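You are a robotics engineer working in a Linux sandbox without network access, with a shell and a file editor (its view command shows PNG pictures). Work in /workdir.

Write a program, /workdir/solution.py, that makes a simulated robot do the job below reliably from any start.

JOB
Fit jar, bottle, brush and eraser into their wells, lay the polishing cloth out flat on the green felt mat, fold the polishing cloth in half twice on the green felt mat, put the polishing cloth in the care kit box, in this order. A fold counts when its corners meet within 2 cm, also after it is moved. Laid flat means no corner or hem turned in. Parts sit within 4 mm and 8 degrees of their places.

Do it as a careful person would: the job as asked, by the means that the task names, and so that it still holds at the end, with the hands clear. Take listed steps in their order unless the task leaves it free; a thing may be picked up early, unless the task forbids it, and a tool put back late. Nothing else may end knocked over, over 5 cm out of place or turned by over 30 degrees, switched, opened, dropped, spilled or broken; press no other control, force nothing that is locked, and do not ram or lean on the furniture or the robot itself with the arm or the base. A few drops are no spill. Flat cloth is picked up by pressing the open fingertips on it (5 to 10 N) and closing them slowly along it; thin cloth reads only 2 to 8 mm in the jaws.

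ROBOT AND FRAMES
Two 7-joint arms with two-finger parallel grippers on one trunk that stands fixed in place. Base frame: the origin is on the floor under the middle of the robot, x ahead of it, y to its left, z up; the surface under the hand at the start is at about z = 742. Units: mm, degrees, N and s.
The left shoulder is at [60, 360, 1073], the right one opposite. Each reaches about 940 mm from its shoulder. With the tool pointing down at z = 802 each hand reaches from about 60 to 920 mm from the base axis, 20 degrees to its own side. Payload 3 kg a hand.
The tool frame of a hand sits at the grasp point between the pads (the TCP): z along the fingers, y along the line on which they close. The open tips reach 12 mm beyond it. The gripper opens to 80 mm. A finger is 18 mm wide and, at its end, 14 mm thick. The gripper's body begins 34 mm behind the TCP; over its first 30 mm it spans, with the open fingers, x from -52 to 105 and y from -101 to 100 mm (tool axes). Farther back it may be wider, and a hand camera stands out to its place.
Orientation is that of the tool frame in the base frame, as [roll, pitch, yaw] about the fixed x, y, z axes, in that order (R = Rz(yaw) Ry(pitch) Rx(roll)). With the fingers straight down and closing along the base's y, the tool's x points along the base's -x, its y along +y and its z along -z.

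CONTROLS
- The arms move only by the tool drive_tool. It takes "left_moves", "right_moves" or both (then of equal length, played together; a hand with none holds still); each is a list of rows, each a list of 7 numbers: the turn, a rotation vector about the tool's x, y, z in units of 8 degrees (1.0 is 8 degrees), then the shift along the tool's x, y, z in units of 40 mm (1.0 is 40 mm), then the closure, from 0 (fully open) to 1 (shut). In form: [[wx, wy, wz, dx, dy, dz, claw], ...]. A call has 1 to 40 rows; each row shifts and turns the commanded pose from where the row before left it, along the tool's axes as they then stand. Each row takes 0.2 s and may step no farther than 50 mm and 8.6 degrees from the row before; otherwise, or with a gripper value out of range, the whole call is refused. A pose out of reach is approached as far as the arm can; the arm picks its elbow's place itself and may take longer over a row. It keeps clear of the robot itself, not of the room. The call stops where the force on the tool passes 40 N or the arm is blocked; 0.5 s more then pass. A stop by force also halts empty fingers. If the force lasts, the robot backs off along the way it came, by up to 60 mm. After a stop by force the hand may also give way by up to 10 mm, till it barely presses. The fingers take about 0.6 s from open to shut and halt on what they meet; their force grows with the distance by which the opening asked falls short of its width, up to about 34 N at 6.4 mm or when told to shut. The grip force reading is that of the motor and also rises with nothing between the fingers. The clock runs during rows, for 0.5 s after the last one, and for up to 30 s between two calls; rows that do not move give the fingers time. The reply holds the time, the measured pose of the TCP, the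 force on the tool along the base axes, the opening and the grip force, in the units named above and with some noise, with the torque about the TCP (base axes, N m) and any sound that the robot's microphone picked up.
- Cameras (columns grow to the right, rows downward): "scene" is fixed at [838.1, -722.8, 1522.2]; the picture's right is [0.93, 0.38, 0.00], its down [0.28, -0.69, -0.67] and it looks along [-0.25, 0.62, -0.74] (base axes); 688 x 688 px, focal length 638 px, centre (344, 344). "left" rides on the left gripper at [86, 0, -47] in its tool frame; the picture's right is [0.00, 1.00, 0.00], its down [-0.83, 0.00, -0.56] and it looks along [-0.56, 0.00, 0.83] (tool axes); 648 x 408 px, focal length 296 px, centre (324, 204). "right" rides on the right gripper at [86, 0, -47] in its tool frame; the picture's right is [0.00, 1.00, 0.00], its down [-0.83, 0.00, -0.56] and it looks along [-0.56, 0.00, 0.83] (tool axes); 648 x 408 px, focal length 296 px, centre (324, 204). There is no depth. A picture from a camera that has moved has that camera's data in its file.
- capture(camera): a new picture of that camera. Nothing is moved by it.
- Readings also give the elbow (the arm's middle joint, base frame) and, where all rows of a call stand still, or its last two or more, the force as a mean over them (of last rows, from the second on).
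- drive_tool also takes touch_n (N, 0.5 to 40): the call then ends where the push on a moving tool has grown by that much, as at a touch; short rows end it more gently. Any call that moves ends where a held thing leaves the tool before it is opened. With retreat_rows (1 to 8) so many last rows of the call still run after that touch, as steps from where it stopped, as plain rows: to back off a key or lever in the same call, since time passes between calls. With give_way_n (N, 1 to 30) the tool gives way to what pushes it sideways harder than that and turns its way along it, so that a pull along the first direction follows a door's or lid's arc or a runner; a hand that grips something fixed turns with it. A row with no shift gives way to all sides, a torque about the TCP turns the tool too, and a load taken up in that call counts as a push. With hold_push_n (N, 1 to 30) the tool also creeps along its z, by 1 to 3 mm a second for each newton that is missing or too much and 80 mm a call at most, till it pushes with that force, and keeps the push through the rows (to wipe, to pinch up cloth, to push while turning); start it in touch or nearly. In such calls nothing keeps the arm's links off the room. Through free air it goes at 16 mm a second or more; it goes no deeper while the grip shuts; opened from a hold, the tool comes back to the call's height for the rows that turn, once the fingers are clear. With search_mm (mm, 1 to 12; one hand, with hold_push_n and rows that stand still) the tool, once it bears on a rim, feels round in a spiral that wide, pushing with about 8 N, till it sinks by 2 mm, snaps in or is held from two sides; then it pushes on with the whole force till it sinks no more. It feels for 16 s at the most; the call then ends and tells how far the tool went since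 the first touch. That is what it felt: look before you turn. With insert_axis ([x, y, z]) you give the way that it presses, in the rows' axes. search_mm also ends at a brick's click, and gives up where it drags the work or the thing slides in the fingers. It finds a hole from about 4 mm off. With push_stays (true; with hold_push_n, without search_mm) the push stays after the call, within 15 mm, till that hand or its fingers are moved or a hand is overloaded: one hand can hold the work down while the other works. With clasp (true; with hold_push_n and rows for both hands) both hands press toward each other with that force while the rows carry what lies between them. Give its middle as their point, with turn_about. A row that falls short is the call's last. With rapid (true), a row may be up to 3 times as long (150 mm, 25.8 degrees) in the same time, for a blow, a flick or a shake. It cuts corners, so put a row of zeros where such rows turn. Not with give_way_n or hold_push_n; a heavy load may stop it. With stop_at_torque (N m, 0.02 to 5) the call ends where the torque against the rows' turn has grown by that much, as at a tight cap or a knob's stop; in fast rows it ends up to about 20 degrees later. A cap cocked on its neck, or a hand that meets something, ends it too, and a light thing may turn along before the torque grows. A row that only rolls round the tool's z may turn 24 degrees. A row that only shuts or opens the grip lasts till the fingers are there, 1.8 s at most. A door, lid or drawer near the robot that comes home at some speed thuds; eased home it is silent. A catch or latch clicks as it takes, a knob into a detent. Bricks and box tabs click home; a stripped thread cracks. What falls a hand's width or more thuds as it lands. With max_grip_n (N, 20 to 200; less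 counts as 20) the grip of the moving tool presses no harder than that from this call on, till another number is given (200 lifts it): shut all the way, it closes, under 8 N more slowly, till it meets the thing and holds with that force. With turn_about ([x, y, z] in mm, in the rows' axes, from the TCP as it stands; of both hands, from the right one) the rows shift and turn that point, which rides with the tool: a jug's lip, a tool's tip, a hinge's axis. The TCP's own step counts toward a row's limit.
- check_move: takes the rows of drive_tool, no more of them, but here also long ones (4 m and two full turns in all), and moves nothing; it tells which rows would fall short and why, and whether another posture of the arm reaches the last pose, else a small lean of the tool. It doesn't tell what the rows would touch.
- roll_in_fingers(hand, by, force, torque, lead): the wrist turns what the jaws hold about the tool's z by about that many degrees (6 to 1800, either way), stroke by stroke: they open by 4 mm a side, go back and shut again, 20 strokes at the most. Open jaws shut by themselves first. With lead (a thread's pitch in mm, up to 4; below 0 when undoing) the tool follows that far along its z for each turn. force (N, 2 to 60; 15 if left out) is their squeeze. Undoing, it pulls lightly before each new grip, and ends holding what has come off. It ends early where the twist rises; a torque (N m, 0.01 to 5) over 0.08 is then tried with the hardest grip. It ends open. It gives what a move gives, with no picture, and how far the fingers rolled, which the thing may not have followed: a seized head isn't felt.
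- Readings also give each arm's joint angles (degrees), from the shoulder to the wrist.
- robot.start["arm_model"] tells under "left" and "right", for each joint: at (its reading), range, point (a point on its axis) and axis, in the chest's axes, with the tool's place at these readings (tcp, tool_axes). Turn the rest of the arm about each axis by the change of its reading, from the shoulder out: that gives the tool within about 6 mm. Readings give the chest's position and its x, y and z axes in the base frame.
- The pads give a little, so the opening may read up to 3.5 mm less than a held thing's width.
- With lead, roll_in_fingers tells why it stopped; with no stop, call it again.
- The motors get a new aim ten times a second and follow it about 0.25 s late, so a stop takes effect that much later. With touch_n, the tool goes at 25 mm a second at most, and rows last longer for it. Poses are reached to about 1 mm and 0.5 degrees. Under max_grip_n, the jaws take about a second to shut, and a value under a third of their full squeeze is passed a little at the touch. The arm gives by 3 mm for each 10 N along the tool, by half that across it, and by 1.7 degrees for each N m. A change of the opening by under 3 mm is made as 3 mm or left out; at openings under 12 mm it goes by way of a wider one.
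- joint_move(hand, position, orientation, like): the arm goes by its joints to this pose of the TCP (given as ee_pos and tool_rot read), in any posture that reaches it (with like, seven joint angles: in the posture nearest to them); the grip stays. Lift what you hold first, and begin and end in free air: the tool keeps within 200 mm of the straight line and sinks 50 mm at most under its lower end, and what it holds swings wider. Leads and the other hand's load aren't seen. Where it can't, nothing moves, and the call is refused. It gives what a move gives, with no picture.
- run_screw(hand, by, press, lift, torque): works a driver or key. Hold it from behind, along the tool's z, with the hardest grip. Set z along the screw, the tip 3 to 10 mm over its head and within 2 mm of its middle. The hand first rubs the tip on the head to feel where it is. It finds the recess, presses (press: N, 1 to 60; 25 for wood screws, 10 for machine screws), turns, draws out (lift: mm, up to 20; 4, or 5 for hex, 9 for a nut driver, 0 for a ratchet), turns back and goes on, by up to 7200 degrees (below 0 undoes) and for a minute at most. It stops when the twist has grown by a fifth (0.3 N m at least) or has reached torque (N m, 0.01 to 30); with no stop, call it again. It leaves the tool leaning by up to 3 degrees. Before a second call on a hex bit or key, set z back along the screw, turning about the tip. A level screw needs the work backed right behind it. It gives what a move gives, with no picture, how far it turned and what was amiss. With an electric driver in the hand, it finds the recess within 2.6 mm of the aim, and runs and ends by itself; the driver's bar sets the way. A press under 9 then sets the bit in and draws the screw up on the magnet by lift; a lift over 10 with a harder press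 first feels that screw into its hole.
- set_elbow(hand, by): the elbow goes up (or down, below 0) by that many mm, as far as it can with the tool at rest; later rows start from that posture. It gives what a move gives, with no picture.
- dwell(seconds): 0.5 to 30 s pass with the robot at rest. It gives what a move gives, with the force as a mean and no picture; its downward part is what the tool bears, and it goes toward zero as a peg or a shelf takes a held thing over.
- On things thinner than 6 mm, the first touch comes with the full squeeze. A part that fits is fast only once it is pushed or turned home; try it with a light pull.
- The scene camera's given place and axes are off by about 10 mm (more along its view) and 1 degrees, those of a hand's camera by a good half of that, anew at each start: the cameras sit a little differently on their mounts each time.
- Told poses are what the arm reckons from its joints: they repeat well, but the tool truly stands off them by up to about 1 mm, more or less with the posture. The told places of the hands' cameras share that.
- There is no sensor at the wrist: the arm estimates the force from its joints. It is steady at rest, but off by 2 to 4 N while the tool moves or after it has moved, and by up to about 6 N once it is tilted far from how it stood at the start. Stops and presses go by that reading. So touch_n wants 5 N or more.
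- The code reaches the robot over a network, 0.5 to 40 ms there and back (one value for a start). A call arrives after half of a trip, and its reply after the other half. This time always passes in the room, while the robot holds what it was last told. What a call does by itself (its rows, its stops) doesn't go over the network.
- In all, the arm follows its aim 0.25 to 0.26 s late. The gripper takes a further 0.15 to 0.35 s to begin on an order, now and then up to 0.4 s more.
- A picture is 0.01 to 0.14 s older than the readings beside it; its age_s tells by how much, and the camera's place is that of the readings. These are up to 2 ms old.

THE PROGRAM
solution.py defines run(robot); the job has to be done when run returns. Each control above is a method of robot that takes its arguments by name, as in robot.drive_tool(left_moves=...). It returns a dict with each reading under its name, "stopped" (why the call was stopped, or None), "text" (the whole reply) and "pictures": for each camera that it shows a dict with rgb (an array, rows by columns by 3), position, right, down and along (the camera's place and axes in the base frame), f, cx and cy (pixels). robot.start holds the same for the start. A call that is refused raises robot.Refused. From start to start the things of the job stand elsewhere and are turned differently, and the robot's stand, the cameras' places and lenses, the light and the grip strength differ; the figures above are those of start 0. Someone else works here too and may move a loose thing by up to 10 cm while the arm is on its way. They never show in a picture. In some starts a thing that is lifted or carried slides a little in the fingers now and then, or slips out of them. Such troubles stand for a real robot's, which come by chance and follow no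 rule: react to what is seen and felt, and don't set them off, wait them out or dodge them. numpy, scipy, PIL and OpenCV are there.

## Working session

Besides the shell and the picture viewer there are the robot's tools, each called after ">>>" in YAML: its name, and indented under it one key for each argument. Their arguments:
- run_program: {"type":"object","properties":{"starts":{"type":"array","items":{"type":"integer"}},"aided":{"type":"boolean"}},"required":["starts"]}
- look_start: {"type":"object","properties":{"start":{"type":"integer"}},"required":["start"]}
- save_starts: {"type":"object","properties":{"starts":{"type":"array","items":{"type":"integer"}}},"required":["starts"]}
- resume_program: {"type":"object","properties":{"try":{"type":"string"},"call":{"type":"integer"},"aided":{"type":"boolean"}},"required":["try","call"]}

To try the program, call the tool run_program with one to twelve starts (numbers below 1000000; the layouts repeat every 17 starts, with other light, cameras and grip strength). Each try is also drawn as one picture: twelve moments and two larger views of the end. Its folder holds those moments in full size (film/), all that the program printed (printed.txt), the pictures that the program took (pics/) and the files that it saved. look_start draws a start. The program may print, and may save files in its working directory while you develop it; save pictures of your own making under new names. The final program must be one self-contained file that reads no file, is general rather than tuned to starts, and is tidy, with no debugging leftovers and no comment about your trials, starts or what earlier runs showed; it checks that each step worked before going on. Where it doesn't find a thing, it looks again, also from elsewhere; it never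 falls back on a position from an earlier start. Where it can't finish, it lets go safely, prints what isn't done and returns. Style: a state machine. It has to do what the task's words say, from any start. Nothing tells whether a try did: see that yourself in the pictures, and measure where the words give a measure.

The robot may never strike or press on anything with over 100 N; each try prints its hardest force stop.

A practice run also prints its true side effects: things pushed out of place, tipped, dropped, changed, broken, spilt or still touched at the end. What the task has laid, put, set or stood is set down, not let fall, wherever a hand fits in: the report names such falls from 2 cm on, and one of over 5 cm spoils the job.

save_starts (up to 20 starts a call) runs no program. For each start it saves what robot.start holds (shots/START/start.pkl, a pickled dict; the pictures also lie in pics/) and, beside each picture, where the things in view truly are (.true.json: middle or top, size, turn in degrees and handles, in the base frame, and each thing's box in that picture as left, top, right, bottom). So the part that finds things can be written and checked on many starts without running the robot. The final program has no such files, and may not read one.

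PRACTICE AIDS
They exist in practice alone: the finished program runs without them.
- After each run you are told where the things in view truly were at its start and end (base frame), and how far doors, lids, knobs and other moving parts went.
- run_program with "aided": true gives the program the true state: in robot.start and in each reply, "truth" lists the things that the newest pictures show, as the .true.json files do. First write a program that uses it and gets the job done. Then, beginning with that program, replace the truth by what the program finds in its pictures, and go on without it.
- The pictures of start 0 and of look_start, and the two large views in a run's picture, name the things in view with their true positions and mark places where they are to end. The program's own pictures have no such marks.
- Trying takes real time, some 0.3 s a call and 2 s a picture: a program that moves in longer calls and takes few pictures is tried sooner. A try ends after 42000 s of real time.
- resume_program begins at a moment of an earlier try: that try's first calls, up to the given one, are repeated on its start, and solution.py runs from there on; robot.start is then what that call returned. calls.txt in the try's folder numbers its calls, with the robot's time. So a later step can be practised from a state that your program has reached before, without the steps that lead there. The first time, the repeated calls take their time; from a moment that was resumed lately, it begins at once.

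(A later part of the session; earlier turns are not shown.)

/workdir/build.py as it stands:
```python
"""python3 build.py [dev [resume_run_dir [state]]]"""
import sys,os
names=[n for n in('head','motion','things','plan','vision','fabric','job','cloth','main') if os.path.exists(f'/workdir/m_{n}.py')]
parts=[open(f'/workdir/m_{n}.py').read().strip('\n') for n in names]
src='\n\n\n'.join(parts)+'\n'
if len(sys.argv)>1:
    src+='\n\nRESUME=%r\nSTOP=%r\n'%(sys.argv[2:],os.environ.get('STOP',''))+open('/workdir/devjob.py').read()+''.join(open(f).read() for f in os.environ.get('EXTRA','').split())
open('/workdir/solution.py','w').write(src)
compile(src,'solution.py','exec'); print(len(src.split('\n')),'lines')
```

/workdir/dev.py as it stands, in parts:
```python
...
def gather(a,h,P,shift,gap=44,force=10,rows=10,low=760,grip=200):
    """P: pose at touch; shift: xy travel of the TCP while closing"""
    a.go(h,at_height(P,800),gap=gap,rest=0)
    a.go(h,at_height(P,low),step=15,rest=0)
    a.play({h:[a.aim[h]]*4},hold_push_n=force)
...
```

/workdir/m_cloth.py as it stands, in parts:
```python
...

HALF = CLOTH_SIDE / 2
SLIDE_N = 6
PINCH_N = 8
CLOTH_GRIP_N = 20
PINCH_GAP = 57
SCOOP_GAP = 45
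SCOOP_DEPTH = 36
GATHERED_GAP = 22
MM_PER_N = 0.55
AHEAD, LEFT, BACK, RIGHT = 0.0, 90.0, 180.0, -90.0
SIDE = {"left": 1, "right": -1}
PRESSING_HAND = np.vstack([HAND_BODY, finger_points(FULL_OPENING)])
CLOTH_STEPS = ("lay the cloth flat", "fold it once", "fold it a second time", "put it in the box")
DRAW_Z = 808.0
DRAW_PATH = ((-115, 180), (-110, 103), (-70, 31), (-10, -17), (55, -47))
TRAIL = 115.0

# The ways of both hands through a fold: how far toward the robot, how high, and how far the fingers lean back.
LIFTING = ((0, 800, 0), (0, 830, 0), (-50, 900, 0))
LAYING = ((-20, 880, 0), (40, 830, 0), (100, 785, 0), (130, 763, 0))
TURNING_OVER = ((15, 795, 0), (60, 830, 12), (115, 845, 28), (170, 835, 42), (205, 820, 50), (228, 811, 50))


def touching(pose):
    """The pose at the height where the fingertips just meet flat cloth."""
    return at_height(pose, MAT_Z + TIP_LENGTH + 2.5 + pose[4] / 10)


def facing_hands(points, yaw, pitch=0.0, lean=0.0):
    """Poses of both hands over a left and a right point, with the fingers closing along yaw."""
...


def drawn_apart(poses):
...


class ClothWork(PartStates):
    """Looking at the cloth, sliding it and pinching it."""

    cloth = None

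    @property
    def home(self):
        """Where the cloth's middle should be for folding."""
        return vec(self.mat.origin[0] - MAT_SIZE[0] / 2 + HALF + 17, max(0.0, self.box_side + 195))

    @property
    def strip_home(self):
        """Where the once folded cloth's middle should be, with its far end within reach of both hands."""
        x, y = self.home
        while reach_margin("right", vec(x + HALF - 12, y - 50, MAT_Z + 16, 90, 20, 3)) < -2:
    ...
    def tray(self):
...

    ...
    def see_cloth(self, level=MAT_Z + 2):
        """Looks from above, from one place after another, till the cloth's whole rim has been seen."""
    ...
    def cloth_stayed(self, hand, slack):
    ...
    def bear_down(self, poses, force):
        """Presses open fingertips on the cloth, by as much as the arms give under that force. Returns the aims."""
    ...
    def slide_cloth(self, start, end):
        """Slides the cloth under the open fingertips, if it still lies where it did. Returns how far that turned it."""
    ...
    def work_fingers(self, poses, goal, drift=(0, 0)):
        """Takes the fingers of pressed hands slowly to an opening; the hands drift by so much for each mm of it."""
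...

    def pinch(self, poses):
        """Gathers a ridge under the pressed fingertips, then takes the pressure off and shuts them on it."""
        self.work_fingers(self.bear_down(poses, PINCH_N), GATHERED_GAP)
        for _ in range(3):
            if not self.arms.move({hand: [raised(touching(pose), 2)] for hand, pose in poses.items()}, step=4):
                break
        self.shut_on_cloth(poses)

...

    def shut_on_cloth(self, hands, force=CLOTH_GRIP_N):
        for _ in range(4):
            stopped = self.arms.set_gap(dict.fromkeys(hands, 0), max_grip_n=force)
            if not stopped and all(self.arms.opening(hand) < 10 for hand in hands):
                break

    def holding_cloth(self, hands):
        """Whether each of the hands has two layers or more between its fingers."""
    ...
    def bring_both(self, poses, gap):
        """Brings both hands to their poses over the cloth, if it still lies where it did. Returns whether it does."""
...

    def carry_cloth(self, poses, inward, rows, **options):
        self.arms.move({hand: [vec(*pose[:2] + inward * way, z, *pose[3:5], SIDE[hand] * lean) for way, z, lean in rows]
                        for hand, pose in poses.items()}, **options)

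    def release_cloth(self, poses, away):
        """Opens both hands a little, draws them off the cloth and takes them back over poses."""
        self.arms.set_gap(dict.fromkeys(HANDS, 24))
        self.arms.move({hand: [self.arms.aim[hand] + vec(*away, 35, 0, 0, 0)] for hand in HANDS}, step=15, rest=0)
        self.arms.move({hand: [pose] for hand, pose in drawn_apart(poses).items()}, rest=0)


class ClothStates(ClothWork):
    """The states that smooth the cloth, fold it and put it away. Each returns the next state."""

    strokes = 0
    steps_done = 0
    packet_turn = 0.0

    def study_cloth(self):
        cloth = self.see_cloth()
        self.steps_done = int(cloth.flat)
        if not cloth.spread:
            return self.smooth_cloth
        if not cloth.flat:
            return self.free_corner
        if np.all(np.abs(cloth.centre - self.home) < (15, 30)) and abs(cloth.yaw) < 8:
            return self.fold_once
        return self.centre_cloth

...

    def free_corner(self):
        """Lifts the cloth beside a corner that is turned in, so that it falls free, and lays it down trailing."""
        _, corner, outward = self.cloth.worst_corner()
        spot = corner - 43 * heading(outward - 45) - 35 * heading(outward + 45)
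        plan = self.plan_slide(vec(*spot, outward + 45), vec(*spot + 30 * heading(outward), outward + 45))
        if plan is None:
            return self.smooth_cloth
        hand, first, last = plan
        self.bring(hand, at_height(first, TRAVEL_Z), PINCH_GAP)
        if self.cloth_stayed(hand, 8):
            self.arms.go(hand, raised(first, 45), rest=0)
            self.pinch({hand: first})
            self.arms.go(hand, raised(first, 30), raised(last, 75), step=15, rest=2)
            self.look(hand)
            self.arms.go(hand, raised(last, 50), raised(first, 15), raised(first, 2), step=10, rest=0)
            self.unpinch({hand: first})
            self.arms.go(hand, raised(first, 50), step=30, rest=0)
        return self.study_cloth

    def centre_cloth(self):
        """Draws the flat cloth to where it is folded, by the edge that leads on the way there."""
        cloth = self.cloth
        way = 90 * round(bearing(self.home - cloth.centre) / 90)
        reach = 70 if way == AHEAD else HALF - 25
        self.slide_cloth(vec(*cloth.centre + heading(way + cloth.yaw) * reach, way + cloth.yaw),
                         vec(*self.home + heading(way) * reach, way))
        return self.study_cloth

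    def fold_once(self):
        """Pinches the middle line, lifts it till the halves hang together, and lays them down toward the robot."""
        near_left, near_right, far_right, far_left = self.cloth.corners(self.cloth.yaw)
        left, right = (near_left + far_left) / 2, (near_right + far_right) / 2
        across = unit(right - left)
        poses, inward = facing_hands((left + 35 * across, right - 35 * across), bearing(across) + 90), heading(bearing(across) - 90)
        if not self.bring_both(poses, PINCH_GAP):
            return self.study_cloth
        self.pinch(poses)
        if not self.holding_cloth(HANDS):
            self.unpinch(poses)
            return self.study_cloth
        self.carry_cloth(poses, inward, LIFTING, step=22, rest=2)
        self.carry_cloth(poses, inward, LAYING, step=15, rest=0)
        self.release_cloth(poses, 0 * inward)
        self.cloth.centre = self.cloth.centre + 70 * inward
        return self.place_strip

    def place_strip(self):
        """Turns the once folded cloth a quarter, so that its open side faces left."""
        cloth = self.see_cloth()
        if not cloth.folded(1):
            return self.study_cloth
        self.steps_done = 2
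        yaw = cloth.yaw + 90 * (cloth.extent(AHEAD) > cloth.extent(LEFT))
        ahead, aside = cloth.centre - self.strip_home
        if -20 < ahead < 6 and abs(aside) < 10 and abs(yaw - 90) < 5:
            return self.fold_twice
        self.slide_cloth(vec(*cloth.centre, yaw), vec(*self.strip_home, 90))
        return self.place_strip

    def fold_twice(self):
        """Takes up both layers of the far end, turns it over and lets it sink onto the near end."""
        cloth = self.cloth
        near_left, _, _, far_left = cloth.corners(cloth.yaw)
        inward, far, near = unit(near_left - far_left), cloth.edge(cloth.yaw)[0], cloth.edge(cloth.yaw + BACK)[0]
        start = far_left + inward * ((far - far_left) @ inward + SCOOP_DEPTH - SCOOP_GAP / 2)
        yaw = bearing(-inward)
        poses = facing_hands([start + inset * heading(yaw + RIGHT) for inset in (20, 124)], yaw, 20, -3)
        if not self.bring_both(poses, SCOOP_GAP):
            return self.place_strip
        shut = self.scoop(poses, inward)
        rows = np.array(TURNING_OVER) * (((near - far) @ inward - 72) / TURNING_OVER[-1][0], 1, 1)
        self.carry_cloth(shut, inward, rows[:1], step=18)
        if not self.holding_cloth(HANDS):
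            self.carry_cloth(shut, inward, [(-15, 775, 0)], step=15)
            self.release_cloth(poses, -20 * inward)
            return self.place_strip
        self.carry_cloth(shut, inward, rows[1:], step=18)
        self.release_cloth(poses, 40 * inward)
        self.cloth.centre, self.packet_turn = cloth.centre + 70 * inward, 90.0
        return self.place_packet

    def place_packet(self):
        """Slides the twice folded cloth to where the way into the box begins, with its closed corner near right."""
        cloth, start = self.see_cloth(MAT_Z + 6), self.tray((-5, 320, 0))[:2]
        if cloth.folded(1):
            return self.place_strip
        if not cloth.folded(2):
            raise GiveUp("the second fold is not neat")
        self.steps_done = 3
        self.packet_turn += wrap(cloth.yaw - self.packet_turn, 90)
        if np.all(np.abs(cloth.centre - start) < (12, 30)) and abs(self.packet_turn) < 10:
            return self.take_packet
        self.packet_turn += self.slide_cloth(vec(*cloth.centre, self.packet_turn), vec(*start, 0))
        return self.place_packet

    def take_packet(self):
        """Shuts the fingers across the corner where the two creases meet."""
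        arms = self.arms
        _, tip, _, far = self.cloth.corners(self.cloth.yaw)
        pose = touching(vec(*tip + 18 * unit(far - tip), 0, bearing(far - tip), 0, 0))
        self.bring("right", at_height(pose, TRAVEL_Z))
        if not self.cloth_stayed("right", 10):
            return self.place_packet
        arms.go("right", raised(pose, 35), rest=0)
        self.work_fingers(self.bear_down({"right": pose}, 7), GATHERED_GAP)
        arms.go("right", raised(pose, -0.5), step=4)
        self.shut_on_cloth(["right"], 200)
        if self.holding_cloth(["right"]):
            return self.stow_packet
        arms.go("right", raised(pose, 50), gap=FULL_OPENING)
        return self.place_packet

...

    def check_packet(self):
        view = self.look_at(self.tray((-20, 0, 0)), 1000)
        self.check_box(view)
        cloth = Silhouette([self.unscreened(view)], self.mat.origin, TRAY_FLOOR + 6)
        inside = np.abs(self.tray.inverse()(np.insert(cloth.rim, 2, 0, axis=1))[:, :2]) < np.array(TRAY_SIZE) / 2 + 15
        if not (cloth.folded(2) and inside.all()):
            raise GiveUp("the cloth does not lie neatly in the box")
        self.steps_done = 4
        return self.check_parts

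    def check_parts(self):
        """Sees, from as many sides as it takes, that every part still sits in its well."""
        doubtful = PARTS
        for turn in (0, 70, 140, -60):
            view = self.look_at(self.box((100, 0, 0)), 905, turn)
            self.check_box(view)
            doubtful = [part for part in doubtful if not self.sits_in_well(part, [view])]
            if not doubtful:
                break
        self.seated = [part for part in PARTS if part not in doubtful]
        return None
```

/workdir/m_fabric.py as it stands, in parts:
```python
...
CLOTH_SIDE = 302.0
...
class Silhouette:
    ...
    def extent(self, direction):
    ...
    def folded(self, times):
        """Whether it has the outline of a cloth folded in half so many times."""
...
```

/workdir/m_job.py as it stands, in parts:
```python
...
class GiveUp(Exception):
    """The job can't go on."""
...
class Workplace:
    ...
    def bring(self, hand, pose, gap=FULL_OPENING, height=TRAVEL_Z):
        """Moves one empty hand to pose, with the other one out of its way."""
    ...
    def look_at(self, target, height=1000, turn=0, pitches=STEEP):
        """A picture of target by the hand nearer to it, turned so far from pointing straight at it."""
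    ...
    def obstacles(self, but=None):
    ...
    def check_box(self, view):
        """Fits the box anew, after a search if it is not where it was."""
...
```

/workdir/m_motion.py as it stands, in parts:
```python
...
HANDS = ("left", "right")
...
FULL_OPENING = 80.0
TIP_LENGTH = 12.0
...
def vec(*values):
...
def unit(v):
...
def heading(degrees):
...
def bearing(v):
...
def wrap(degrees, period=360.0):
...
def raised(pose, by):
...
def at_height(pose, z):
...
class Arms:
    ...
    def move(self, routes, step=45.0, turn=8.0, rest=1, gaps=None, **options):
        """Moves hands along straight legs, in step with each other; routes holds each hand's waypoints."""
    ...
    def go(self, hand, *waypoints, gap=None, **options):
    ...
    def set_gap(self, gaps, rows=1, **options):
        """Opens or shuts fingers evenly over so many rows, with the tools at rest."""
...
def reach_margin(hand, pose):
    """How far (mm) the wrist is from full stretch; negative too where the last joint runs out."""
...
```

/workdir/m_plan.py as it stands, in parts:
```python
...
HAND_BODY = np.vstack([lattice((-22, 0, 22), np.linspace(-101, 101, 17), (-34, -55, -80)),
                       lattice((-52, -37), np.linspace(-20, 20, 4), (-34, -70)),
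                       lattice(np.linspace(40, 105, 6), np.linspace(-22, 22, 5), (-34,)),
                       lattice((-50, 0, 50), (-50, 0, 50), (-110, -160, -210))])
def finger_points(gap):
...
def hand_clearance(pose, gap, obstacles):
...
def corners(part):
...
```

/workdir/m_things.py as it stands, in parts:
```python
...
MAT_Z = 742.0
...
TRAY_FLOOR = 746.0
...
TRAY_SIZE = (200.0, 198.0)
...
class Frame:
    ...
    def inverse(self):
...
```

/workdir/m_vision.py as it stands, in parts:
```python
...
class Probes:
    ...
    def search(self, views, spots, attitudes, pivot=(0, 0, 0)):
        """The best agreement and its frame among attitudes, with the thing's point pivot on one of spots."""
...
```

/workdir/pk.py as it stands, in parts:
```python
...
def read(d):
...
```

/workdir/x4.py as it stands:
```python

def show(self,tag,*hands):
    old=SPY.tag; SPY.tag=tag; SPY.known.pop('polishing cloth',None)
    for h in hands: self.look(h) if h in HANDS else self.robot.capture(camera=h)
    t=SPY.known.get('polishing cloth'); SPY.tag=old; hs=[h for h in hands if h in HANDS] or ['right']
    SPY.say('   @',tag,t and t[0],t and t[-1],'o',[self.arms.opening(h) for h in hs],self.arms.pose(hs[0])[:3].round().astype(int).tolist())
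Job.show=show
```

```bash
cd /workdir && cat > sk2.py <<'EOF'
import sys,glob,re,numpy as np
for d in sorted(sum([glob.glob('/workdir/runs/'+r+'*') for r in sys.argv[1:]],[])):
    cur=None
    for l in open(d+'/trace.txt'):
        if l.startswith('== fold_once'): break
        m=re.match(r'\s+truth polishing cloth (\[\[.*\]\])(.*)',l)
        if m: cur=np.array(eval(m[1]))[:,:2]
        if 'cloth share' in l: seen=l
    C=cur; a=(C[1]-C[0]+C[2]-C[3]); a=a/np.linalg.norm(a)
    n=np.linalg.norm
    print(d[-12:],C.tolist(),'shear %.1f %.1f'%((C[3]-C[0])@a,(C[2]-C[1])@a),[round(n(C[i]-C[j])) for i,j in((0,1),(1,2),(2,3),(3,0),(0,2),(1,3))],re.search(r'\[\[.*?\]\]',seen)[0])
EOF
python3 sk2.py 097 098; grep -A22 "== fold_once" runs/097_start209/trace.txt | cut -c1-260
```

```text
097_start209 [[518, 175], [515, -125], [817, -113], [810, 193]] shear -16.1 -10.0 [300, 302, 306, 293, 415, 434] [[518, 176], [514, -123], [816, -113], [812, 192]]
097_start210 [[524, 155], [507, -146], [811, -148], [817, 158]] shear -14.1 -9.5 [301, 304, 306, 293, 417, 434] [[524, 158], [505, -143], [808, -147], [818, 158]]
097_start211 [[519, 149], [515, -152], [817, -139], [810, 167]] shear -16.6 -11.5 [301, 302, 306, 292, 414, 434] [[519, 147], [516, -153], [817, -139], [809, 166]]
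097_start212 [[570, 177], [565, -123], [869, -112], [862, 194]] shear -16.0 -10.0 [300, 304, 306, 292, 416, 434] [[570, 178], [565, -121], [869, -112], [864, 195]]
097_start213 [[530, 156], [507, -144], [811, -150], [822, 156]] shear -16.4 -11.0 [301, 304, 306, 292, 415, 435] [[532, 158], [508, -141], [811, -148], [823, 156]]
097_start214 [[517, 148], [515, -152], [818, -141], [810, 165]] shear -14.1 -8.0 [300, 303, 306, 293, 417, 433] [[517, 148], [516, -153], [820, -141], [811, 165]]
097_start215 [[521, 176], [515, -125], [819, -114], [812, 192]] shear -15.5 -10.5 [301, 304, 306, 291, 416, 434] [[522, 176], [516, -124], [820, -112], [812, 193]]
097_start216 [[526, 156], [509, -143], [813, -148], [820, 159]] shear -14.6 -7.0 [299, 304, 307, 294, 418, 434] [[526, 157], [508, -142], [812, -148], [822, 157]]
097_start217 [[578, 164], [563, -136], [868, -134], [869, 172]] shear -15.7 -10.0 [300, 305, 306, 291, 416, 434] [[577, 163], [564, -136], [868, -132], [867, 173]]
097_start218 [[527, 154], [507, -146], [812, -148], [818, 158]] shear -16.5 -11.1 [301, 305, 306, 291, 415, 435] [[527, 153], [508, -146], [813, -147], [820, 158]]
097_start219 [[521, 177], [513, -123], [818, -114], [814, 192]] shear -16.9 -11.0 [300, 305, 306, 293, 416, 436] [[520, 177], [513, -123], [818, -112], [813, 193]]
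097_start220 [[516, 150], [496, -129], [797, -162], [817, 146]] shear -16.5 12.5 [280, 303, 309, 301, 420, 423] [[516, 151], [495, -128], [796, -162], [818, 145]]
098_start109 [[520, 150], [514, -150], [818, -142], [813, 164]] shear -14.5 -8.5 [300, 304, 306, 293, 417, 434] [[520, 150], [515, -150], [819, -140], [813, 164]]
098_start111 [[530, 155], [508, -145], [811, -150], [822, 155]] shear -15.9 -11.5 [301, 303, 305, 292, 415, 434] [[532, 157], [508, -143], [811, -150], [824, 156]]
098_start112 [[520, 149], [512, -151], [815, -142], [813, 164]] shear -17.9 -12.0 [300, 303, 306, 293, 414, 436] [[521, 150], [515, -150], [816, -142], [813, 165]]
098_start117 [[522, 177], [514, -123], [819, -115], [815, 192]] shear -16.9 -10.0 [300, 305, 307, 293, 417, 436] [[522, 176], [515, -122], [819, -114], [814, 192]]
098_start119 [[527, 182], [506, -117], [809, -122], [819, 184]] shear -16.9 -10.5 [300, 303, 306, 292, 415, 434] [[526, 183], [507, -116], [808, -120], [817, 186]]
098_start124 [[520, 175], [513, -125], [816, -117], [812, 189]] shear -15.4 -9.5 [300, 303, 306, 292, 416, 434] [[518, 174], [513, -124], [815, -114], [811, 190]]
098_start125 [[527, 156], [507, -145], [812, -147], [818, 159]] shear -15.5 -11.1 [302, 305, 306, 291, 416, 435] [[526, 155], [509, -145], [812, -146], [817, 159]]
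098_start127 [[514, 242], [553, -25], [771, -82], [817, 224]] shear 14.3 54.3 [270, 225, 309, 304, 414, 363] [[562, 284], [564, -17], [833, -52], [859, 256]]
098_start212 [[569, 177], [562, -123], [867, -114], [862, 192]] shear -16.0 -10.0 [300, 305, 306, 293, 417, 435] [[569, 177], [563, -123], [867, -114], [862, 193]]
098_start213 [[530, 157], [508, -142], [812, -148], [821, 158]] shear -15.9 -9.6 [300, 304, 306, 291, 415, 434] [[531, 159], [508, -139], [812, -146], [822, 159]]
098_start216 [[526, 157], [506, -143], [809, -148], [818, 158]] shear -15.0 -9.5 [301, 303, 306, 292, 416, 434] [[526, 158], [505, -141], [809, -148], [820, 157]]
098_start220 [[518, 147], [514, -154], [818, -138], [808, 168]] shear -18.1 -13.0 [301, 304, 306, 291, 414, 436] [[517, 147], [515, -154], [818, -138], [807, 169]]
== fold_once  (after call 175)
#176 t=217.3 real 1 n=1   | l [666.4, 68.9, 1028.8] [-179.8, -19.8, 166.9] F[-0.2, 0.0, 0.6] o79.9 g0 | r [429.9, -439.6, 1000.1] [-180.0, -0.2, 180.0] F[0.1, -1.0, -0.2] o79.4 g0
#177 t=220.6 real 2 n=13   | l [664.4, 199.5, 890.9] [-179.9, -0.1, 90.1] F[-0.4, 0.8, 1.2] o57.0 g0 | r [665.3, -133.6, 890.3] [-179.9, 0.2, -90.1] F[1.2, -0.2, 0.8] o57.5 g0
#178 pic 41 left fold_once
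     truth care kit box [616, -270, 746]
     truth care kit box [655, -270, 755]
#179 pic 42 right fold_once
     truth care kit box [616, -270, 746]
     truth care kit box [655, -270, 755]
#180 t=222.2 real 1 n=5   | l [664.5, 149.7, 787.4] [-179.9, -0.2, 90.1] F[-1.0, -0.2, 0.6] o57.0 g0 | r [665.6, -83.5, 787.3] [-179.9, 0.2, -90.2] F[-0.1, -0.9, 0.1] o57.5 g0
#181 t=223.1 real 1 n=2   | l [664.3, 150.2, 760.1] [-179.9, -0.1, 90.1] F[-0.1, 0.8, 1.1] o57.0 g0 | r [665.7, -83.4, 760.2] [-179.9, 0.2, -90.2] F[-0.8, -0.3, -0.1] o57.5 g0
#182 t=225.0 real 5 n=4   | l [664.5, 149.8, 755.6] [-180.0, -0.2, 90.1] F[-2.8, 2.4, 9.3] o57.0 g0 | r [666.8, -83.0, 755.9] [-179.9, 0.2, -90.1] F[0.0, -1.3, 6.8] o56.4 g0
#183 t=227.8 real 8 n=7 {'max_grip_n': 200}  | l [665.4, 149.1, 755.5] [179.9, -0.2, 90.0] F[-0.2, 1.2, 8.9] o21.9 g1 | r [666.4, -82.6, 755.9] [-179.7, 0.2, -90.2] F[-0.3, -1.3, 6.8] o21.6 g1
#184 t=228.9 real 3 n=3   | l [664.7, 149.6, 758.0] [180.0, -0.2, 90.0] F[-0.6, 0.7, 1.0] o21.6 g0 | r [666.2, -83.3, 758.2] [-179.8, 0.2, -90.2] F[0.4, -1.2, 0.4] o21.3 g0
#185 t=231.3 real 7 n=1 {'max_grip_n': 20}  | l [664.7, 149.6, 758.1] [180.0, -0.2, 90.0] F[-0.6, 0.6, 1.0] o2.4 g20 | r [666.3, -83.2, 758.3] [-179.7, 0.2, -90.1] F[0.4, -1.1, 0.6] o2.4 g20
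#186 t=233.8 real 8 n=10   | l [714.4, 149.2, 899.8] [-179.9, -0.2, 90.0] F[0.1, 0.0, 1.7] o2.4 g20 | r [716.0, -83.8, 900.2] [-179.7, 0.2, -90.1] F[0.6, -1.1, 0.1] o2.4 g20
#187 t=237.7 real 13 n=17   | l [534.3, 149.5, 763.5] [180.0, -0.2, 90.0] F[1.6, 0.8, 2.2] o2.4 g20 | r [535.8, -83.8, 763.7] [-179.7, 0.2, -90.1] F[0.4, -0.1, 0.7] o2.4 g20
#188 t=238.8 real 4 n=1   | l [534.4, 149.5, 763.4] [180.0, -0.2, 90.0] F[1.7, 1.0, 1.9] o24.3 g0 | r [536.0, -83.8, 763.6] [-179.7, 0.2, -90.2] F[0.4, -0.3, 0.4] o24.3 g0
#189 t=240.0 real 3 n=3   | l [534.1, 148.9, 798.3] [-179.9, -0.2, 90.0] F[0.7, -0.5, -0.8] o24.3 g0 | r [535.7, -82.9, 798.4] [-179.7, 0.3, -90.1] F[0.7, -0.5, -1.3] o24.3 g0
#190 t=241.4 real 1 n=4   | l [664.5, 199.0, 890.4] [-179.9, -0.2, 90.0] F[-2.6, -1.1, 0.9] o24.3 g0 | r [665.6, -133.5, 890.4] [-179.9, -0.2, -90.1] F[-0.1, -0.8, 0.9] o24.3 g0
   cpu 0.1
== place_strip  (after call 190)
#191 t=242.1 real 1 n=1   | l [664.4, 199.0, 890.5] [180.0, -0.2, 90.0] F[-2.3, -1.0, 0.7] o24.3 g0
```

```bash
cd /workdir && cat pt.py && python3 pt.py 4 0.75 boxed:r,Q0:l 097_start210 097_start212 097_start216 097_start220 2>&1 | tail -3
```

```text
# python3 pt.py COLS SCALE state tag:cam,tag:cam run run ...
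import sys
from pk import read
from vw import grid
ims=[];lab=[]
for r in sys.argv[4:]:
    L=read(r)
    for w in sys.argv[3].split(','):
        t,c,*n=w.split(':'); m=[i for i,x in enumerate(L) if x[0]==t and x[1][0]==c]
        if not m: continue
        i=m[int(n[0]) if n else -1]; im=L[i][2]['pictures'][L[i][1]]['rgb'][:,:,::-1]
        if c=='s':
            import cv2; im=cv2.resize(im[180:490,60:552],(648,408))
        ims.append(im); lab.append(f'{r} {i} {t}')
grid(ims,int(sys.argv[1]),'v/a.jpg',float(sys.argv[2]),lab)
```

View /workdir/v/a.jpg

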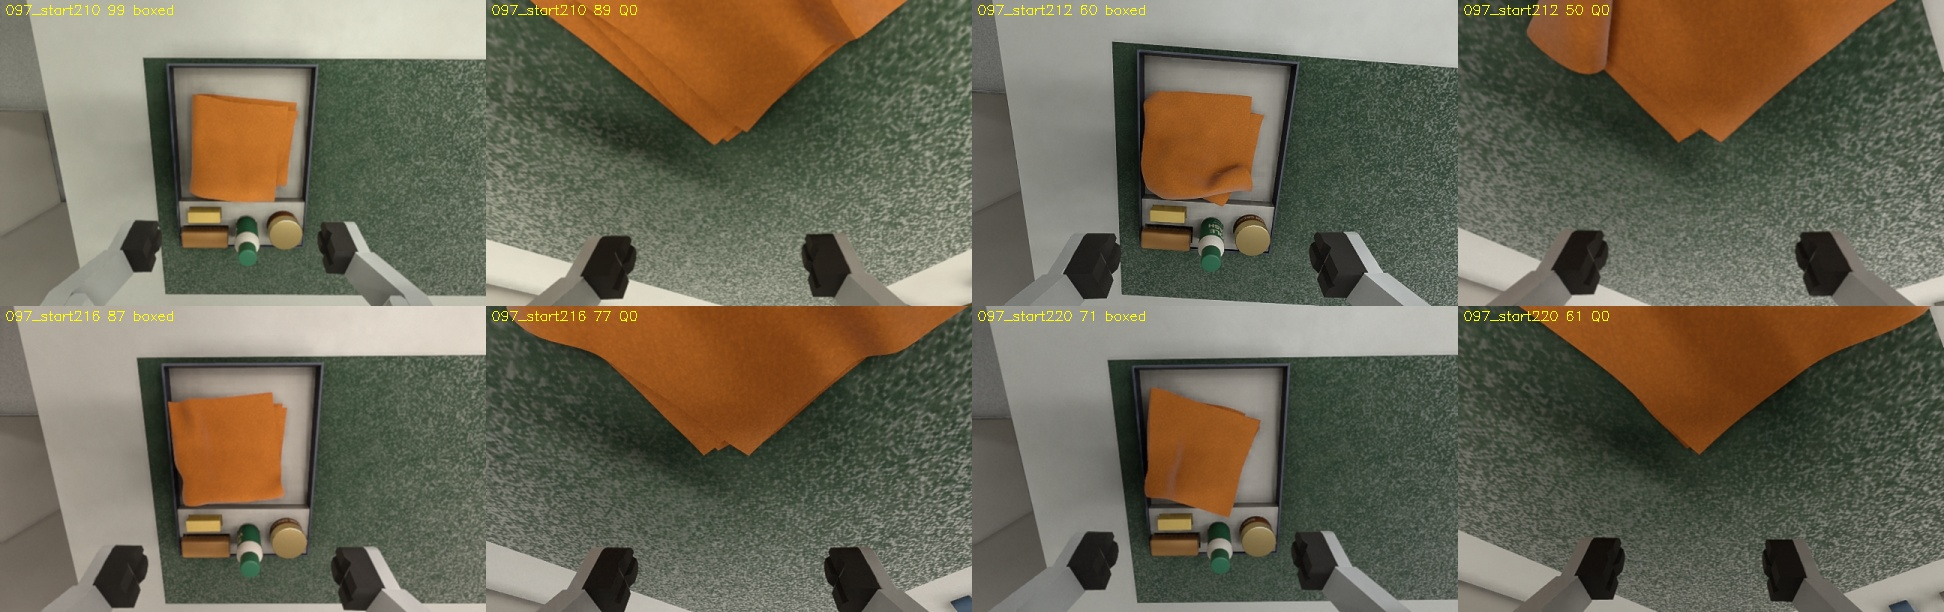

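```bash
cd /workdir && cp m_cloth.py old_cloth7.txt && python3 - <<'EOF'
import re
s=open('m_cloth.py').read()
def cut(a,b):
    i=s.index(a); j=s.index(b,i); return i,j
def rep(a,b,new):
    global s
    i,j=cut(a,b); s=s[:i]+new+s[j:]
rep('HALF = CLOTH_SIDE','def touching','''HALF = CLOTH_SIDE / 2
SLIDE_N = 6
PINCH_N = 8
DOUBLE_PINCH_N = 20
CLOTH_GRIP_N = 20
PINCH_GAP = 57
GATHERED_GAP = 22
MM_PER_N = 0.55
AHEAD, LEFT, BACK, RIGHT = 0.0, 90.0, 180.0, -90.0
SIDE = {"left": 1, "right": -1}
PRESSING_HAND = np.vstack([HAND_BODY, finger_points(FULL_OPENING)])
CLOTH_STEPS = ("lay the cloth flat", "fold it once", "fold it a second time", "put it in the box")
DRAW_Z = 808.0
DRAW_PATH = ((-115, 180), (-110, 103), (-70, 33), (-5, -10), (58, -55))
TRAIL = 115.0
CREASE_SHIFT = (0, 0)

# The ways of both hands with the cloth: how far along, how high, and how far the fingers lean back.
FIRST_LIFT = ((0, 800, 0), (0, 830, 0), (-50, 900, 0))
FIRST_LAY = ((-20, 880, 0), (40, 830, 0), (100, 785, 0), (130, 763, 0))
SECOND_LIFT = ((0, 800, 0), (0, 860, 0), (-45, 898, 4), (-95, 906, 10))
SECOND_LAY = ((-85, 885, 12), (-25, 877, 24), (35, 855, 38), (85, 832, 47), (135, 811, 50))
HANG_UP = ((0, 800, 0), (-60, 900, 0), (-170, 1000, 0), (-230, 1050, 0))
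HANG_DOWN = ((-225, 1010, 0), (-150, 940, 0), (-70, 860, 0), (-20, 800, 0), (0, 775, 0))


''')
rep('    @property\n    def strip_home','    @property\n    def tray','')
rep('    def pinch(self, poses):','    def shut_on_cloth','''    def gather(self, poses, force):
        """Pushes up a ridge between the pressed fingertips, then takes the pressure off."""
        self.work_fingers(self.bear_down(poses, force), GATHERED_GAP)
        for _ in range(3):
            if not self.arms.move({hand: [raised(touching(pose), 1.5)] for hand, pose in poses.items()}, step=4):
                break

    def unpinch(self, poses):
        """Lets a pinched ridge go, spreads it flat again and lifts the hands off."""
        self.arms.move({hand: [raised(touching(pose), 3)] for hand, pose in poses.items()}, step=10, rest=0)
        self.arms.set_gap(dict.fromkeys(poses, GATHERED_GAP))
        self.work_fingers(self.bear_down(poses, PINCH_N), PINCH_GAP)
        self.arms.move({hand: [pose] for hand, pose in poses.items()}, step=15, rest=0)
        self.arms.move({hand: [pose] for hand, pose in drawn_apart(poses).items()}, rest=0)

''')
rep('    def carry_cloth','    def release_cloth','''    def carry_cloth(self, poses, way, rows, **options):
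        lean_sign = math.copysign(1, -way[0])
        self.arms.move({hand: [vec(*pose[:2] + way * along, z, *pose[3:5], SIDE[hand] * lean_sign * lean)
                               for along, z, lean in rows] for hand, pose in poses.items()}, **options)

''')
i=s.index('\n\nclass ClothStates')
s=s[:i]+'''
    def square_corner(self, direction, floor):
        """Closes the fingers on the floor across the open corner, which pushes back the layers that stand out."""
        arms, rim = self.arms, self.cloth.rim
        out, side = heading(direction), heading(direction + 90)
        tip = (rim @ out).max()
        across = rim[np.abs(rim @ out - tip + 20) < 1.5] @ side
        spot, wide = out * (tip - 11) + side * (across.max() + across.min()) / 2, min(FULL_OPENING, np.ptp(across) + 14)
        choices = [(hand, vec(*spot, floor + TIP_LENGTH, wrap(direction) + flip, 0, 0))
                   for hand, flip in product(HANDS, (0, -180, 180))]
        hand, pose = max(choices, key=lambda choice: min(reach_margin(*choice), 40))
        if hand_clearance(raised(pose, 5), wide, self.obstacles()) < 1:
            return
        self.bring(hand, at_height(pose, 850), wide)
        if not self.cloth_stayed(hand, 8):
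            return
        low = raised(pose, -1.2)
        arms.go(hand, raised(pose, 30), step=30, rest=0)
        arms.go(hand, raised(pose, 5), step=12, rest=0)
        arms.go(hand, low, step=3)
        for gap in (40, 30, 20):
            self.work_fingers({hand: low}, gap)
            arms.set_gap({hand: wide}, rows=2)
        arms.go(hand, raised(pose, 60), step=25, rest=0)
'''+s[i:]
s=s.replace('    packet_turn = 0.0\n','')
s=s.replace('''        if not cloth.flat:
            return self.free_corner
''','''        if not cloth.flat:
            return self.hang_out
''')
rep('    def free_corner','    def centre_cloth','''    def hang_out(self):
        """Lifts the top layer by one edge till all the cloth hangs free, and lays it down trailing."""
        cloth = self.cloth
        direction = AHEAD if cloth.folded(1) else BACK
        edge, facing = cloth.edge(cloth.yaw + direction)
        way, left = heading(facing), heading(facing - direction + LEFT)
        middle = edge - 43 * way
        poses = facing_hands((middle + 90 * left, middle - 90 * left), facing - direction)
        if not self.bring_both(poses, PINCH_GAP):
            return self.study_cloth
        self.gather(poses, PINCH_N)
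        self.shut_on_cloth(poses)
        if not self.holding_cloth(HANDS):
            self.unpinch(poses)
            return self.study_cloth
        self.carry_cloth(poses, way, HANG_UP, step=30, rest=3)
        self.carry_cloth(poses, way, HANG_DOWN, step=20, rest=0)
        self.unpinch(poses)
        return self.study_cloth

''')
rep('    def fold_once','    def take_packet','''    def fold_once(self):
        """Pinches the middle line, lifts it till the halves hang together, and lays them down toward the robot."""
        near_left, near_right, far_right, far_left = self.cloth.corners(self.cloth.yaw)
        left, right = (near_left + far_left) / 2 + (CREASE_SHIFT[0], 0), (near_right + far_right) / 2 + (CREASE_SHIFT[1], 0)
        across = unit(right - left)
        poses, inward = facing_hands((left + 35 * across, right - 35 * across), bearing(across) + 90), heading(bearing(across) - 90)
        if not self.bring_both(poses, PINCH_GAP):
            return self.study_cloth
        self.gather(poses, PINCH_N)
        self.shut_on_cloth(poses)
        if not self.holding_cloth(HANDS):
            self.unpinch(poses)
            return self.study_cloth
        self.carry_cloth(poses, inward, FIRST_LIFT, step=22, rest=2)
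        self.carry_cloth(poses, inward, FIRST_LAY, step=15, rest=0)
        self.release_cloth(poses, 0 * inward)
        self.cloth.centre = self.cloth.centre + 70 * inward
        return self.place_strip

    def place_strip(self):
        """Turns the once folded cloth a quarter, so that its open side faces left."""
        cloth = self.see_cloth()
        if not cloth.folded(1):
            return self.study_cloth
        self.steps_done = 2
        yaw = cloth.yaw + 90 * (cloth.extent(AHEAD) > cloth.extent(LEFT))
        ahead, aside = cloth.centre - self.home
        if -20 < ahead < 6 and abs(aside) < 10 and abs(yaw - 90) < 5:
            return self.fold_twice
        self.slide_cloth(vec(*cloth.centre, yaw), vec(*self.home, 90))
        return self.place_strip

    def fold_twice(self):
        """Folds like the first time. The ridge is first held loosely, so that both layers rise into the fingers."""
        near, _, _, far = self.cloth.corners(self.cloth.yaw)
        yaw, inward = bearing(far - near), unit(near - far)
        points = [(near + far) / 2 + inset * heading(yaw + RIGHT) for inset in (12, 109)]
        poses = facing_hands(points, yaw, 20, -DOUBLE_PINCH_N / 32)
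        if not self.bring_both(poses, PINCH_GAP):
            return self.place_strip
        self.gather(poses, DOUBLE_PINCH_N)
        for _ in range(3):
            if not self.arms.set_gap(dict.fromkeys(HANDS, 5.5), max_grip_n=200):
                break
        self.carry_cloth(poses, inward, ((0, 775, 0),), step=10)
        self.shut_on_cloth(poses)
        if min(map(self.arms.opening, HANDS)) < 1.2:
            self.unpinch(poses)
            return self.place_strip
        self.carry_cloth(poses, inward, SECOND_LIFT, step=22, rest=2)
        self.carry_cloth(poses, inward, SECOND_LAY, step=15, rest=0)
        self.release_cloth(poses, 40 * inward)
        self.cloth.centre = self.cloth.centre + 70 * inward
        return self.square_packet

    def square_packet(self):
        cloth = self.see_cloth(MAT_Z + 4)
        if cloth.folded(1):
            return self.place_strip
        if not cloth.folded(2):
            raise GiveUp("the second fold is not neat")
        self.square_corner(cloth.yaw + 45, MAT_Z)
        self.steps_done = 3
        return self.take_packet

''')
s=s.replace('''        arms = self.arms
        _, tip, _, far = self.cloth.corners(self.cloth.yaw)
''','''        arms, cloth = self.arms, self.see_cloth(MAT_Z + 6)
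        _, tip, _, far = cloth.corners(cloth.yaw)
''').replace('return self.place_packet','return self.take_packet')
rep('    def check_packet','    def check_parts','''    def check_packet(self):
        self.check_box(self.look_at(self.tray((-20, 0, 0)), 1000))
        self.cloth.centre = self.tray.origin[:2]
        cloth = self.see_cloth(TRAY_FLOOR + 4)
        self.square_corner(cloth.yaw + 135, TRAY_FLOOR)
        cloth = self.see_cloth(TRAY_FLOOR + 6)
        inside = np.abs(self.tray.inverse()(np.insert(cloth.rim, 2, 0, axis=1))[:, :2]) < np.array(TRAY_SIZE) / 2 + 15
        if not (cloth.folded(2) and inside.all()):
            raise GiveUp("the cloth does not lie neatly in the box")
        self.steps_done = 4
        return self.check_parts

''')
open('m_cloth.py','w').write(s)
EOF
cat > x11.py <<'EOF'

import os
START=int((os.getcwd().split('start')[-1].split('/')[0] or 0) if 'start' in os.getcwd() else 0)
N=START%12
CREASE_SHIFT=[(0,0),(4,4),(8,8),(8,0),(0,8),(0,0),(4,4),(8,8),(4,-4),(-4,4),(0,0),(12,12)][N]
print('VARIANT',START,CREASE_SHIFT)
_release=ClothWork.release_cloth
def release_cloth(self,poses,away):
    self.show('over','left'); _release(self,poses,away); self.show('after','left')
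ClothWork.release_cloth=release_cloth
_carry=ClothWork.carry_cloth
def carry_cloth(self,poses,way,rows,**k):
    _carry(self,poses,way,rows,**k)
    if rows is SECOND_LIFT: self.show('hang','left','right')
    if rows is HANG_UP: self.show('hungup','left','scene')
    if rows is HANG_DOWN: self.show('hungdown','left')
ClothWork.carry_cloth=carry_cloth
_shut=ClothWork.shut_on_cloth
def shut_on_cloth(self,hands,*a):
    _shut(self,hands,*a)
    if SPY.tag=='fold_twice': self.show('Dlift','left','right')
ClothWork.shut_on_cloth=shut_on_cloth
_once=ClothStates.fold_once
def fold_once(self):
    done=getattr(self,'hung',0)
    if N%4==1 and not done: self.hung=1; return self.hang_out
    nxt=_once(self)
    if N%4==3 and not done and nxt.__name__=='place_strip':
        self.hung=1; self.see_cloth(); return self.hang_out
    return nxt
ClothStates.fold_once=fold_once
EOF
EXTRA="x4.py x11.py" python3 build.py dev && python3 dry.py 097_start209 fold_once hang_out:fold_once hang_out:place_strip fold_twice 2>&1 | cut -c1-200 | head -120
```

```text
1872 lines
VARIANT 9 (-4, 4)
== fold_once [668.6  30.3] -0.798492431640625
-> <bound method ClothStates.hang_out of <solution.Job object at 0x7f967d3af8c0>>
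== hang_out [668.6  30.3] -0.798492431640625
1 1 l [666, 69, 1029, -13, -20, 0] o80 reach 24 body 222 r [430, -440, 1000, 0, 0, 0] o80 reach 234 body 253
2 13 l [565, 172, 890, -91, 0, 0] o57 reach 42 body 182 r [560, -108, 890, 89, 0, 0] o57 reach 234 body 119
3 5 l [564, 122, 787, -91, 0, 0] o57 reach 230 body 79 r [561, -58, 787, 89, 0, 0] o57 reach 203 body 53
4 2 l [564, 122, 760, -91, 0, 0] o57 reach 225 body 52 r [561, -58, 760, 89, 0, 0] o57 reach 198 body 26
5 4 l [564, 122, 752, -91, 0, 0] o57 reach 223 body 44 r [561, -58, 752, 89, 0, 0] o57 reach 196 body 18
6 7 l [564, 122, 752, -91, 0, 0] o22 reach 223 body 44 r [561, -58, 752, 89, 0, 0] o22 reach 196 body 18
7 3 l [564, 122, 758, -91, 0, 0] o22 reach 224 body 47 r [561, -58, 758, 89, 0, 0] o22 reach 197 body 21
8 1 l [564, 122, 758, -91, 0, 0] o4 reach 224 body 50 r [561, -58, 758, 89, 0, 0] o4 reach 198 body 24
9 17 l [794, 118, 1050, -91, 0, 0] o4 reach -3 body 71 r [791, -62, 1050, 89, 0, 0] o4 reach -19 body 45
    ('hungup', 'left', 'scene')
10 21 l [564, 122, 775, -91, 0, 0] o4 reach 2 body 67 r [561, -58, 775, 89, 0, 0] o4 reach -14 body 41
    ('hungdown', 'left')
11 2 l [564, 122, 760, -91, 0, 0] o4 reach 225 body 52 r [561, -58, 760, 89, 0, 0] o4 reach 198 body 26
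12 1 l [564, 122, 760, -91, 0, 0] o22 reach 225 body 52 r [561, -58, 760, 89, 0, 0] o22 reach 198 body 26
13 1 l [564, 122, 760, -91, 0, 0] o22 reach 225 body 52 r [561, -58, 760, 89, 0, 0] o22 reach 198 body 26
14 4 l [564, 122, 752, -91, 0, 0] o22 reach 223 body 44 r [561, -58, 752, 89, 0, 0] o22 reach 196 body 18
15 7 l [564, 122, 752, -91, 0, 0] o57 reach 223 body 44 r [561, -58, 752, 89, 0, 0] o57 reach 196 body 18
16 3 l [564, 122, 787, -91, 0, 0] o57 reach 225 body 56 r [561, -58, 787, 89, 0, 0] o57 reach 199 body 30
17 3 l [565, 172, 890, -91, 0, 0] o57 reach 241 body 113 r [560, -108, 890, 89, 0, 0] o57 reach 216 body 87
-> <bound method ClothStates.study_cloth of <solution.Job object at 0x7f9672158550>>
== hang_out [653.8  29. ] 0.5866256952285767
18 4 l [430, 420, 1000, 0, 0, 0] o80 reach 228 body 292 r [669, 28, 889, 90, 0, 0] o80 reach 71 body 97
19 13 l [633, 169, 890, -90, 0, 0] o57 reach 189 body 182 r [635, -111, 890, 90, 0, 0] o57 reach 81 body 92
20 5 l [633, 119, 787, -90, 0, 0] o57 reach 166 body 79 r [635, -61, 787, 90, 0, 0] o57 reach 141 body 53
21 2 l [633, 119, 760, -90, 0, 0] o57 reach 161 body 52 r [635, -61, 760, 90, 0, 0] o57 reach 136 body 26
22 4 l [633, 119, 752, -90, 0, 0] o57 reach 160 body 44 r [635, -61, 752, 90, 0, 0] o57 reach 135 body 18
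23 7 l [633, 119, 752, -90, 0, 0] o22 reach 160 body 44 r [635, -61, 752, 90, 0, 0] o22 reach 135 body 18
24 3 l [633, 119, 758, -90, 0, 0] o22 reach 161 body 47 r [635, -61, 758, 90, 0, 0] o22 reach 135 body 21
25 1 l [633, 119, 758, -90, 0, 0] o4 reach 161 body 50 r [635, -61, 758, 90, 0, 0] o4 reach 136 body 24
26 17 l [403, 118, 1050, -90, 0, 0] o4 reach 165 body 71 r [405, -62, 1050, 90, 0, 0] o4 reach 140 body 45
    ('hungup', 'left', 'scene')
27 21 l [633, 119, 775, -90, 0, 0] o4 reach 164 body 67 r [635, -61, 775, 90, 0, 0] o4 reach 139 body 41
    ('hungdown', 'left')
28 2 l [633, 119, 760, -90, 0, 0] o4 reach 161 body 52 r [635, -61, 760, 90, 0, 0] o4 reach 136 body 26
29 1 l [633, 119, 760, -90, 0, 0] o22 reach 161 body 52 r [635, -61, 760, 90, 0, 0] o22 reach 136 body 26
30 1 l [633, 119, 760, -90, 0, 0] o22 reach 161 body 52 r [635, -61, 760, 90, 0, 0] o22 reach 136 body 26
31 4 l [633, 119, 752, -90, 0, 0] o22 reach 160 body 44 r [635, -61, 752, 90, 0, 0] o22 reach 135 body 18
32 7 l [633, 119, 752, -90, 0, 0] o57 reach 160 body 44 r [635, -61, 752, 90, 0, 0] o57 reach 135 body 18
33 3 l [633, 119, 787, -90, 0, 0] o57 reach 162 body 56 r [635, -61, 787, 90, 0, 0] o57 reach 137 body 30
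34 3 l [633, 169, 890, -90, 0, 0] o57 reach 176 body 113 r [635, -111, 890, 90, 0, 0] o57 reach 152 body 76
-> <bound method ClothStates.study_cloth of <solution.Job object at 0x7f9672158a50>>
== fold_twice [669.6  27.6] -2.4366531372070312
35 1 l [430, 420, 1000, 0, 0, 0] o80 reach 228 body 292 r [591, 21, 1029, 18, -10, 0] o80 reach 79 body 217
36 13 l [671, 139, 890, -92, 20, -1] o57 reach 160 body 144 r [663, -58, 890, 88, 20, 1] o57 reach 90 body 93
37 5 l [669, 89, 787, -92, 20, -1] o57 reach 139 body 41 r [665, -8, 787, 88, 20, 1] o57 reach 117 body 41
38 2 l [669, 89, 762, -92, 20, -1] o57 reach 134 body 15 r [665, -8, 762, 88, 20, 1] o57 reach 112 body 15
39 6 l [669, 89, 748, -92, 20, -1] o57 reach 131 body 1 r [665, -8, 748, 88, 20, 1] o57 reach 109 body 1
40 7 l [669, 89, 748, -92, 20, -1] o22 reach 131 body 1 r [665, -8, 748, 88, 20, 1] o22 reach 109 body 1
41 5 l [669, 89, 760, -92, 20, -1] o22 reach 132 body 4 r [665, -8, 760, 88, 20, 1] o22 reach 110 body 4
42 1 l [669, 89, 760, -92, 20, -1] o5 reach 134 body 14 r [665, -8, 760, 88, 20, 1] o5 reach 112 body 14
43 3 l [669, 89, 775, -92, 20, 0] o5 reach 137 body 21 r [665, -8, 775, 88, 20, 0] o5 reach 114 body 21
44 1 l [669, 89, 775, -92, 20, 0] o4 reach 139 body 29 r [665, -8, 775, 88, 20, 0] o4 reach 116 body 29
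45 13 l [764, 85, 906, -92, 20, 10] o4 reach 90 body 42 r [760, -12, 906, 88, 20, -10] o4 reach 71 body 42
    ('hang', 'left', 'right')
46 20 l [534, 94, 811, -92, 20, 50] o4 reach 98 body 9 r [530, -3, 811, 88, 20, -50] o4 reach 78 body 9
    ('over', 'left')
47 1 l [534, 94, 811, -92, 20, 50] o24 reach 274 body 9 r [530, -3, 811, 88, 20, -50] o24 reach 285 body 9
48 4 l [494, 96, 846, -92, 20, 50] o24 reach 275 body 18 r [490, -1, 846, 88, 20, -50] o24 reach 286 body 18
49 7 l [671, 139, 890, -92, 20, -1] o24 reach 160 body 62 r [663, -58, 890, 88, 20, 1] o24 reach 148 body 62
    ('after', 'left')
-> <bound method ClothStates.square_packet of <solution.Job object at 0x7f96731ea650>>
```

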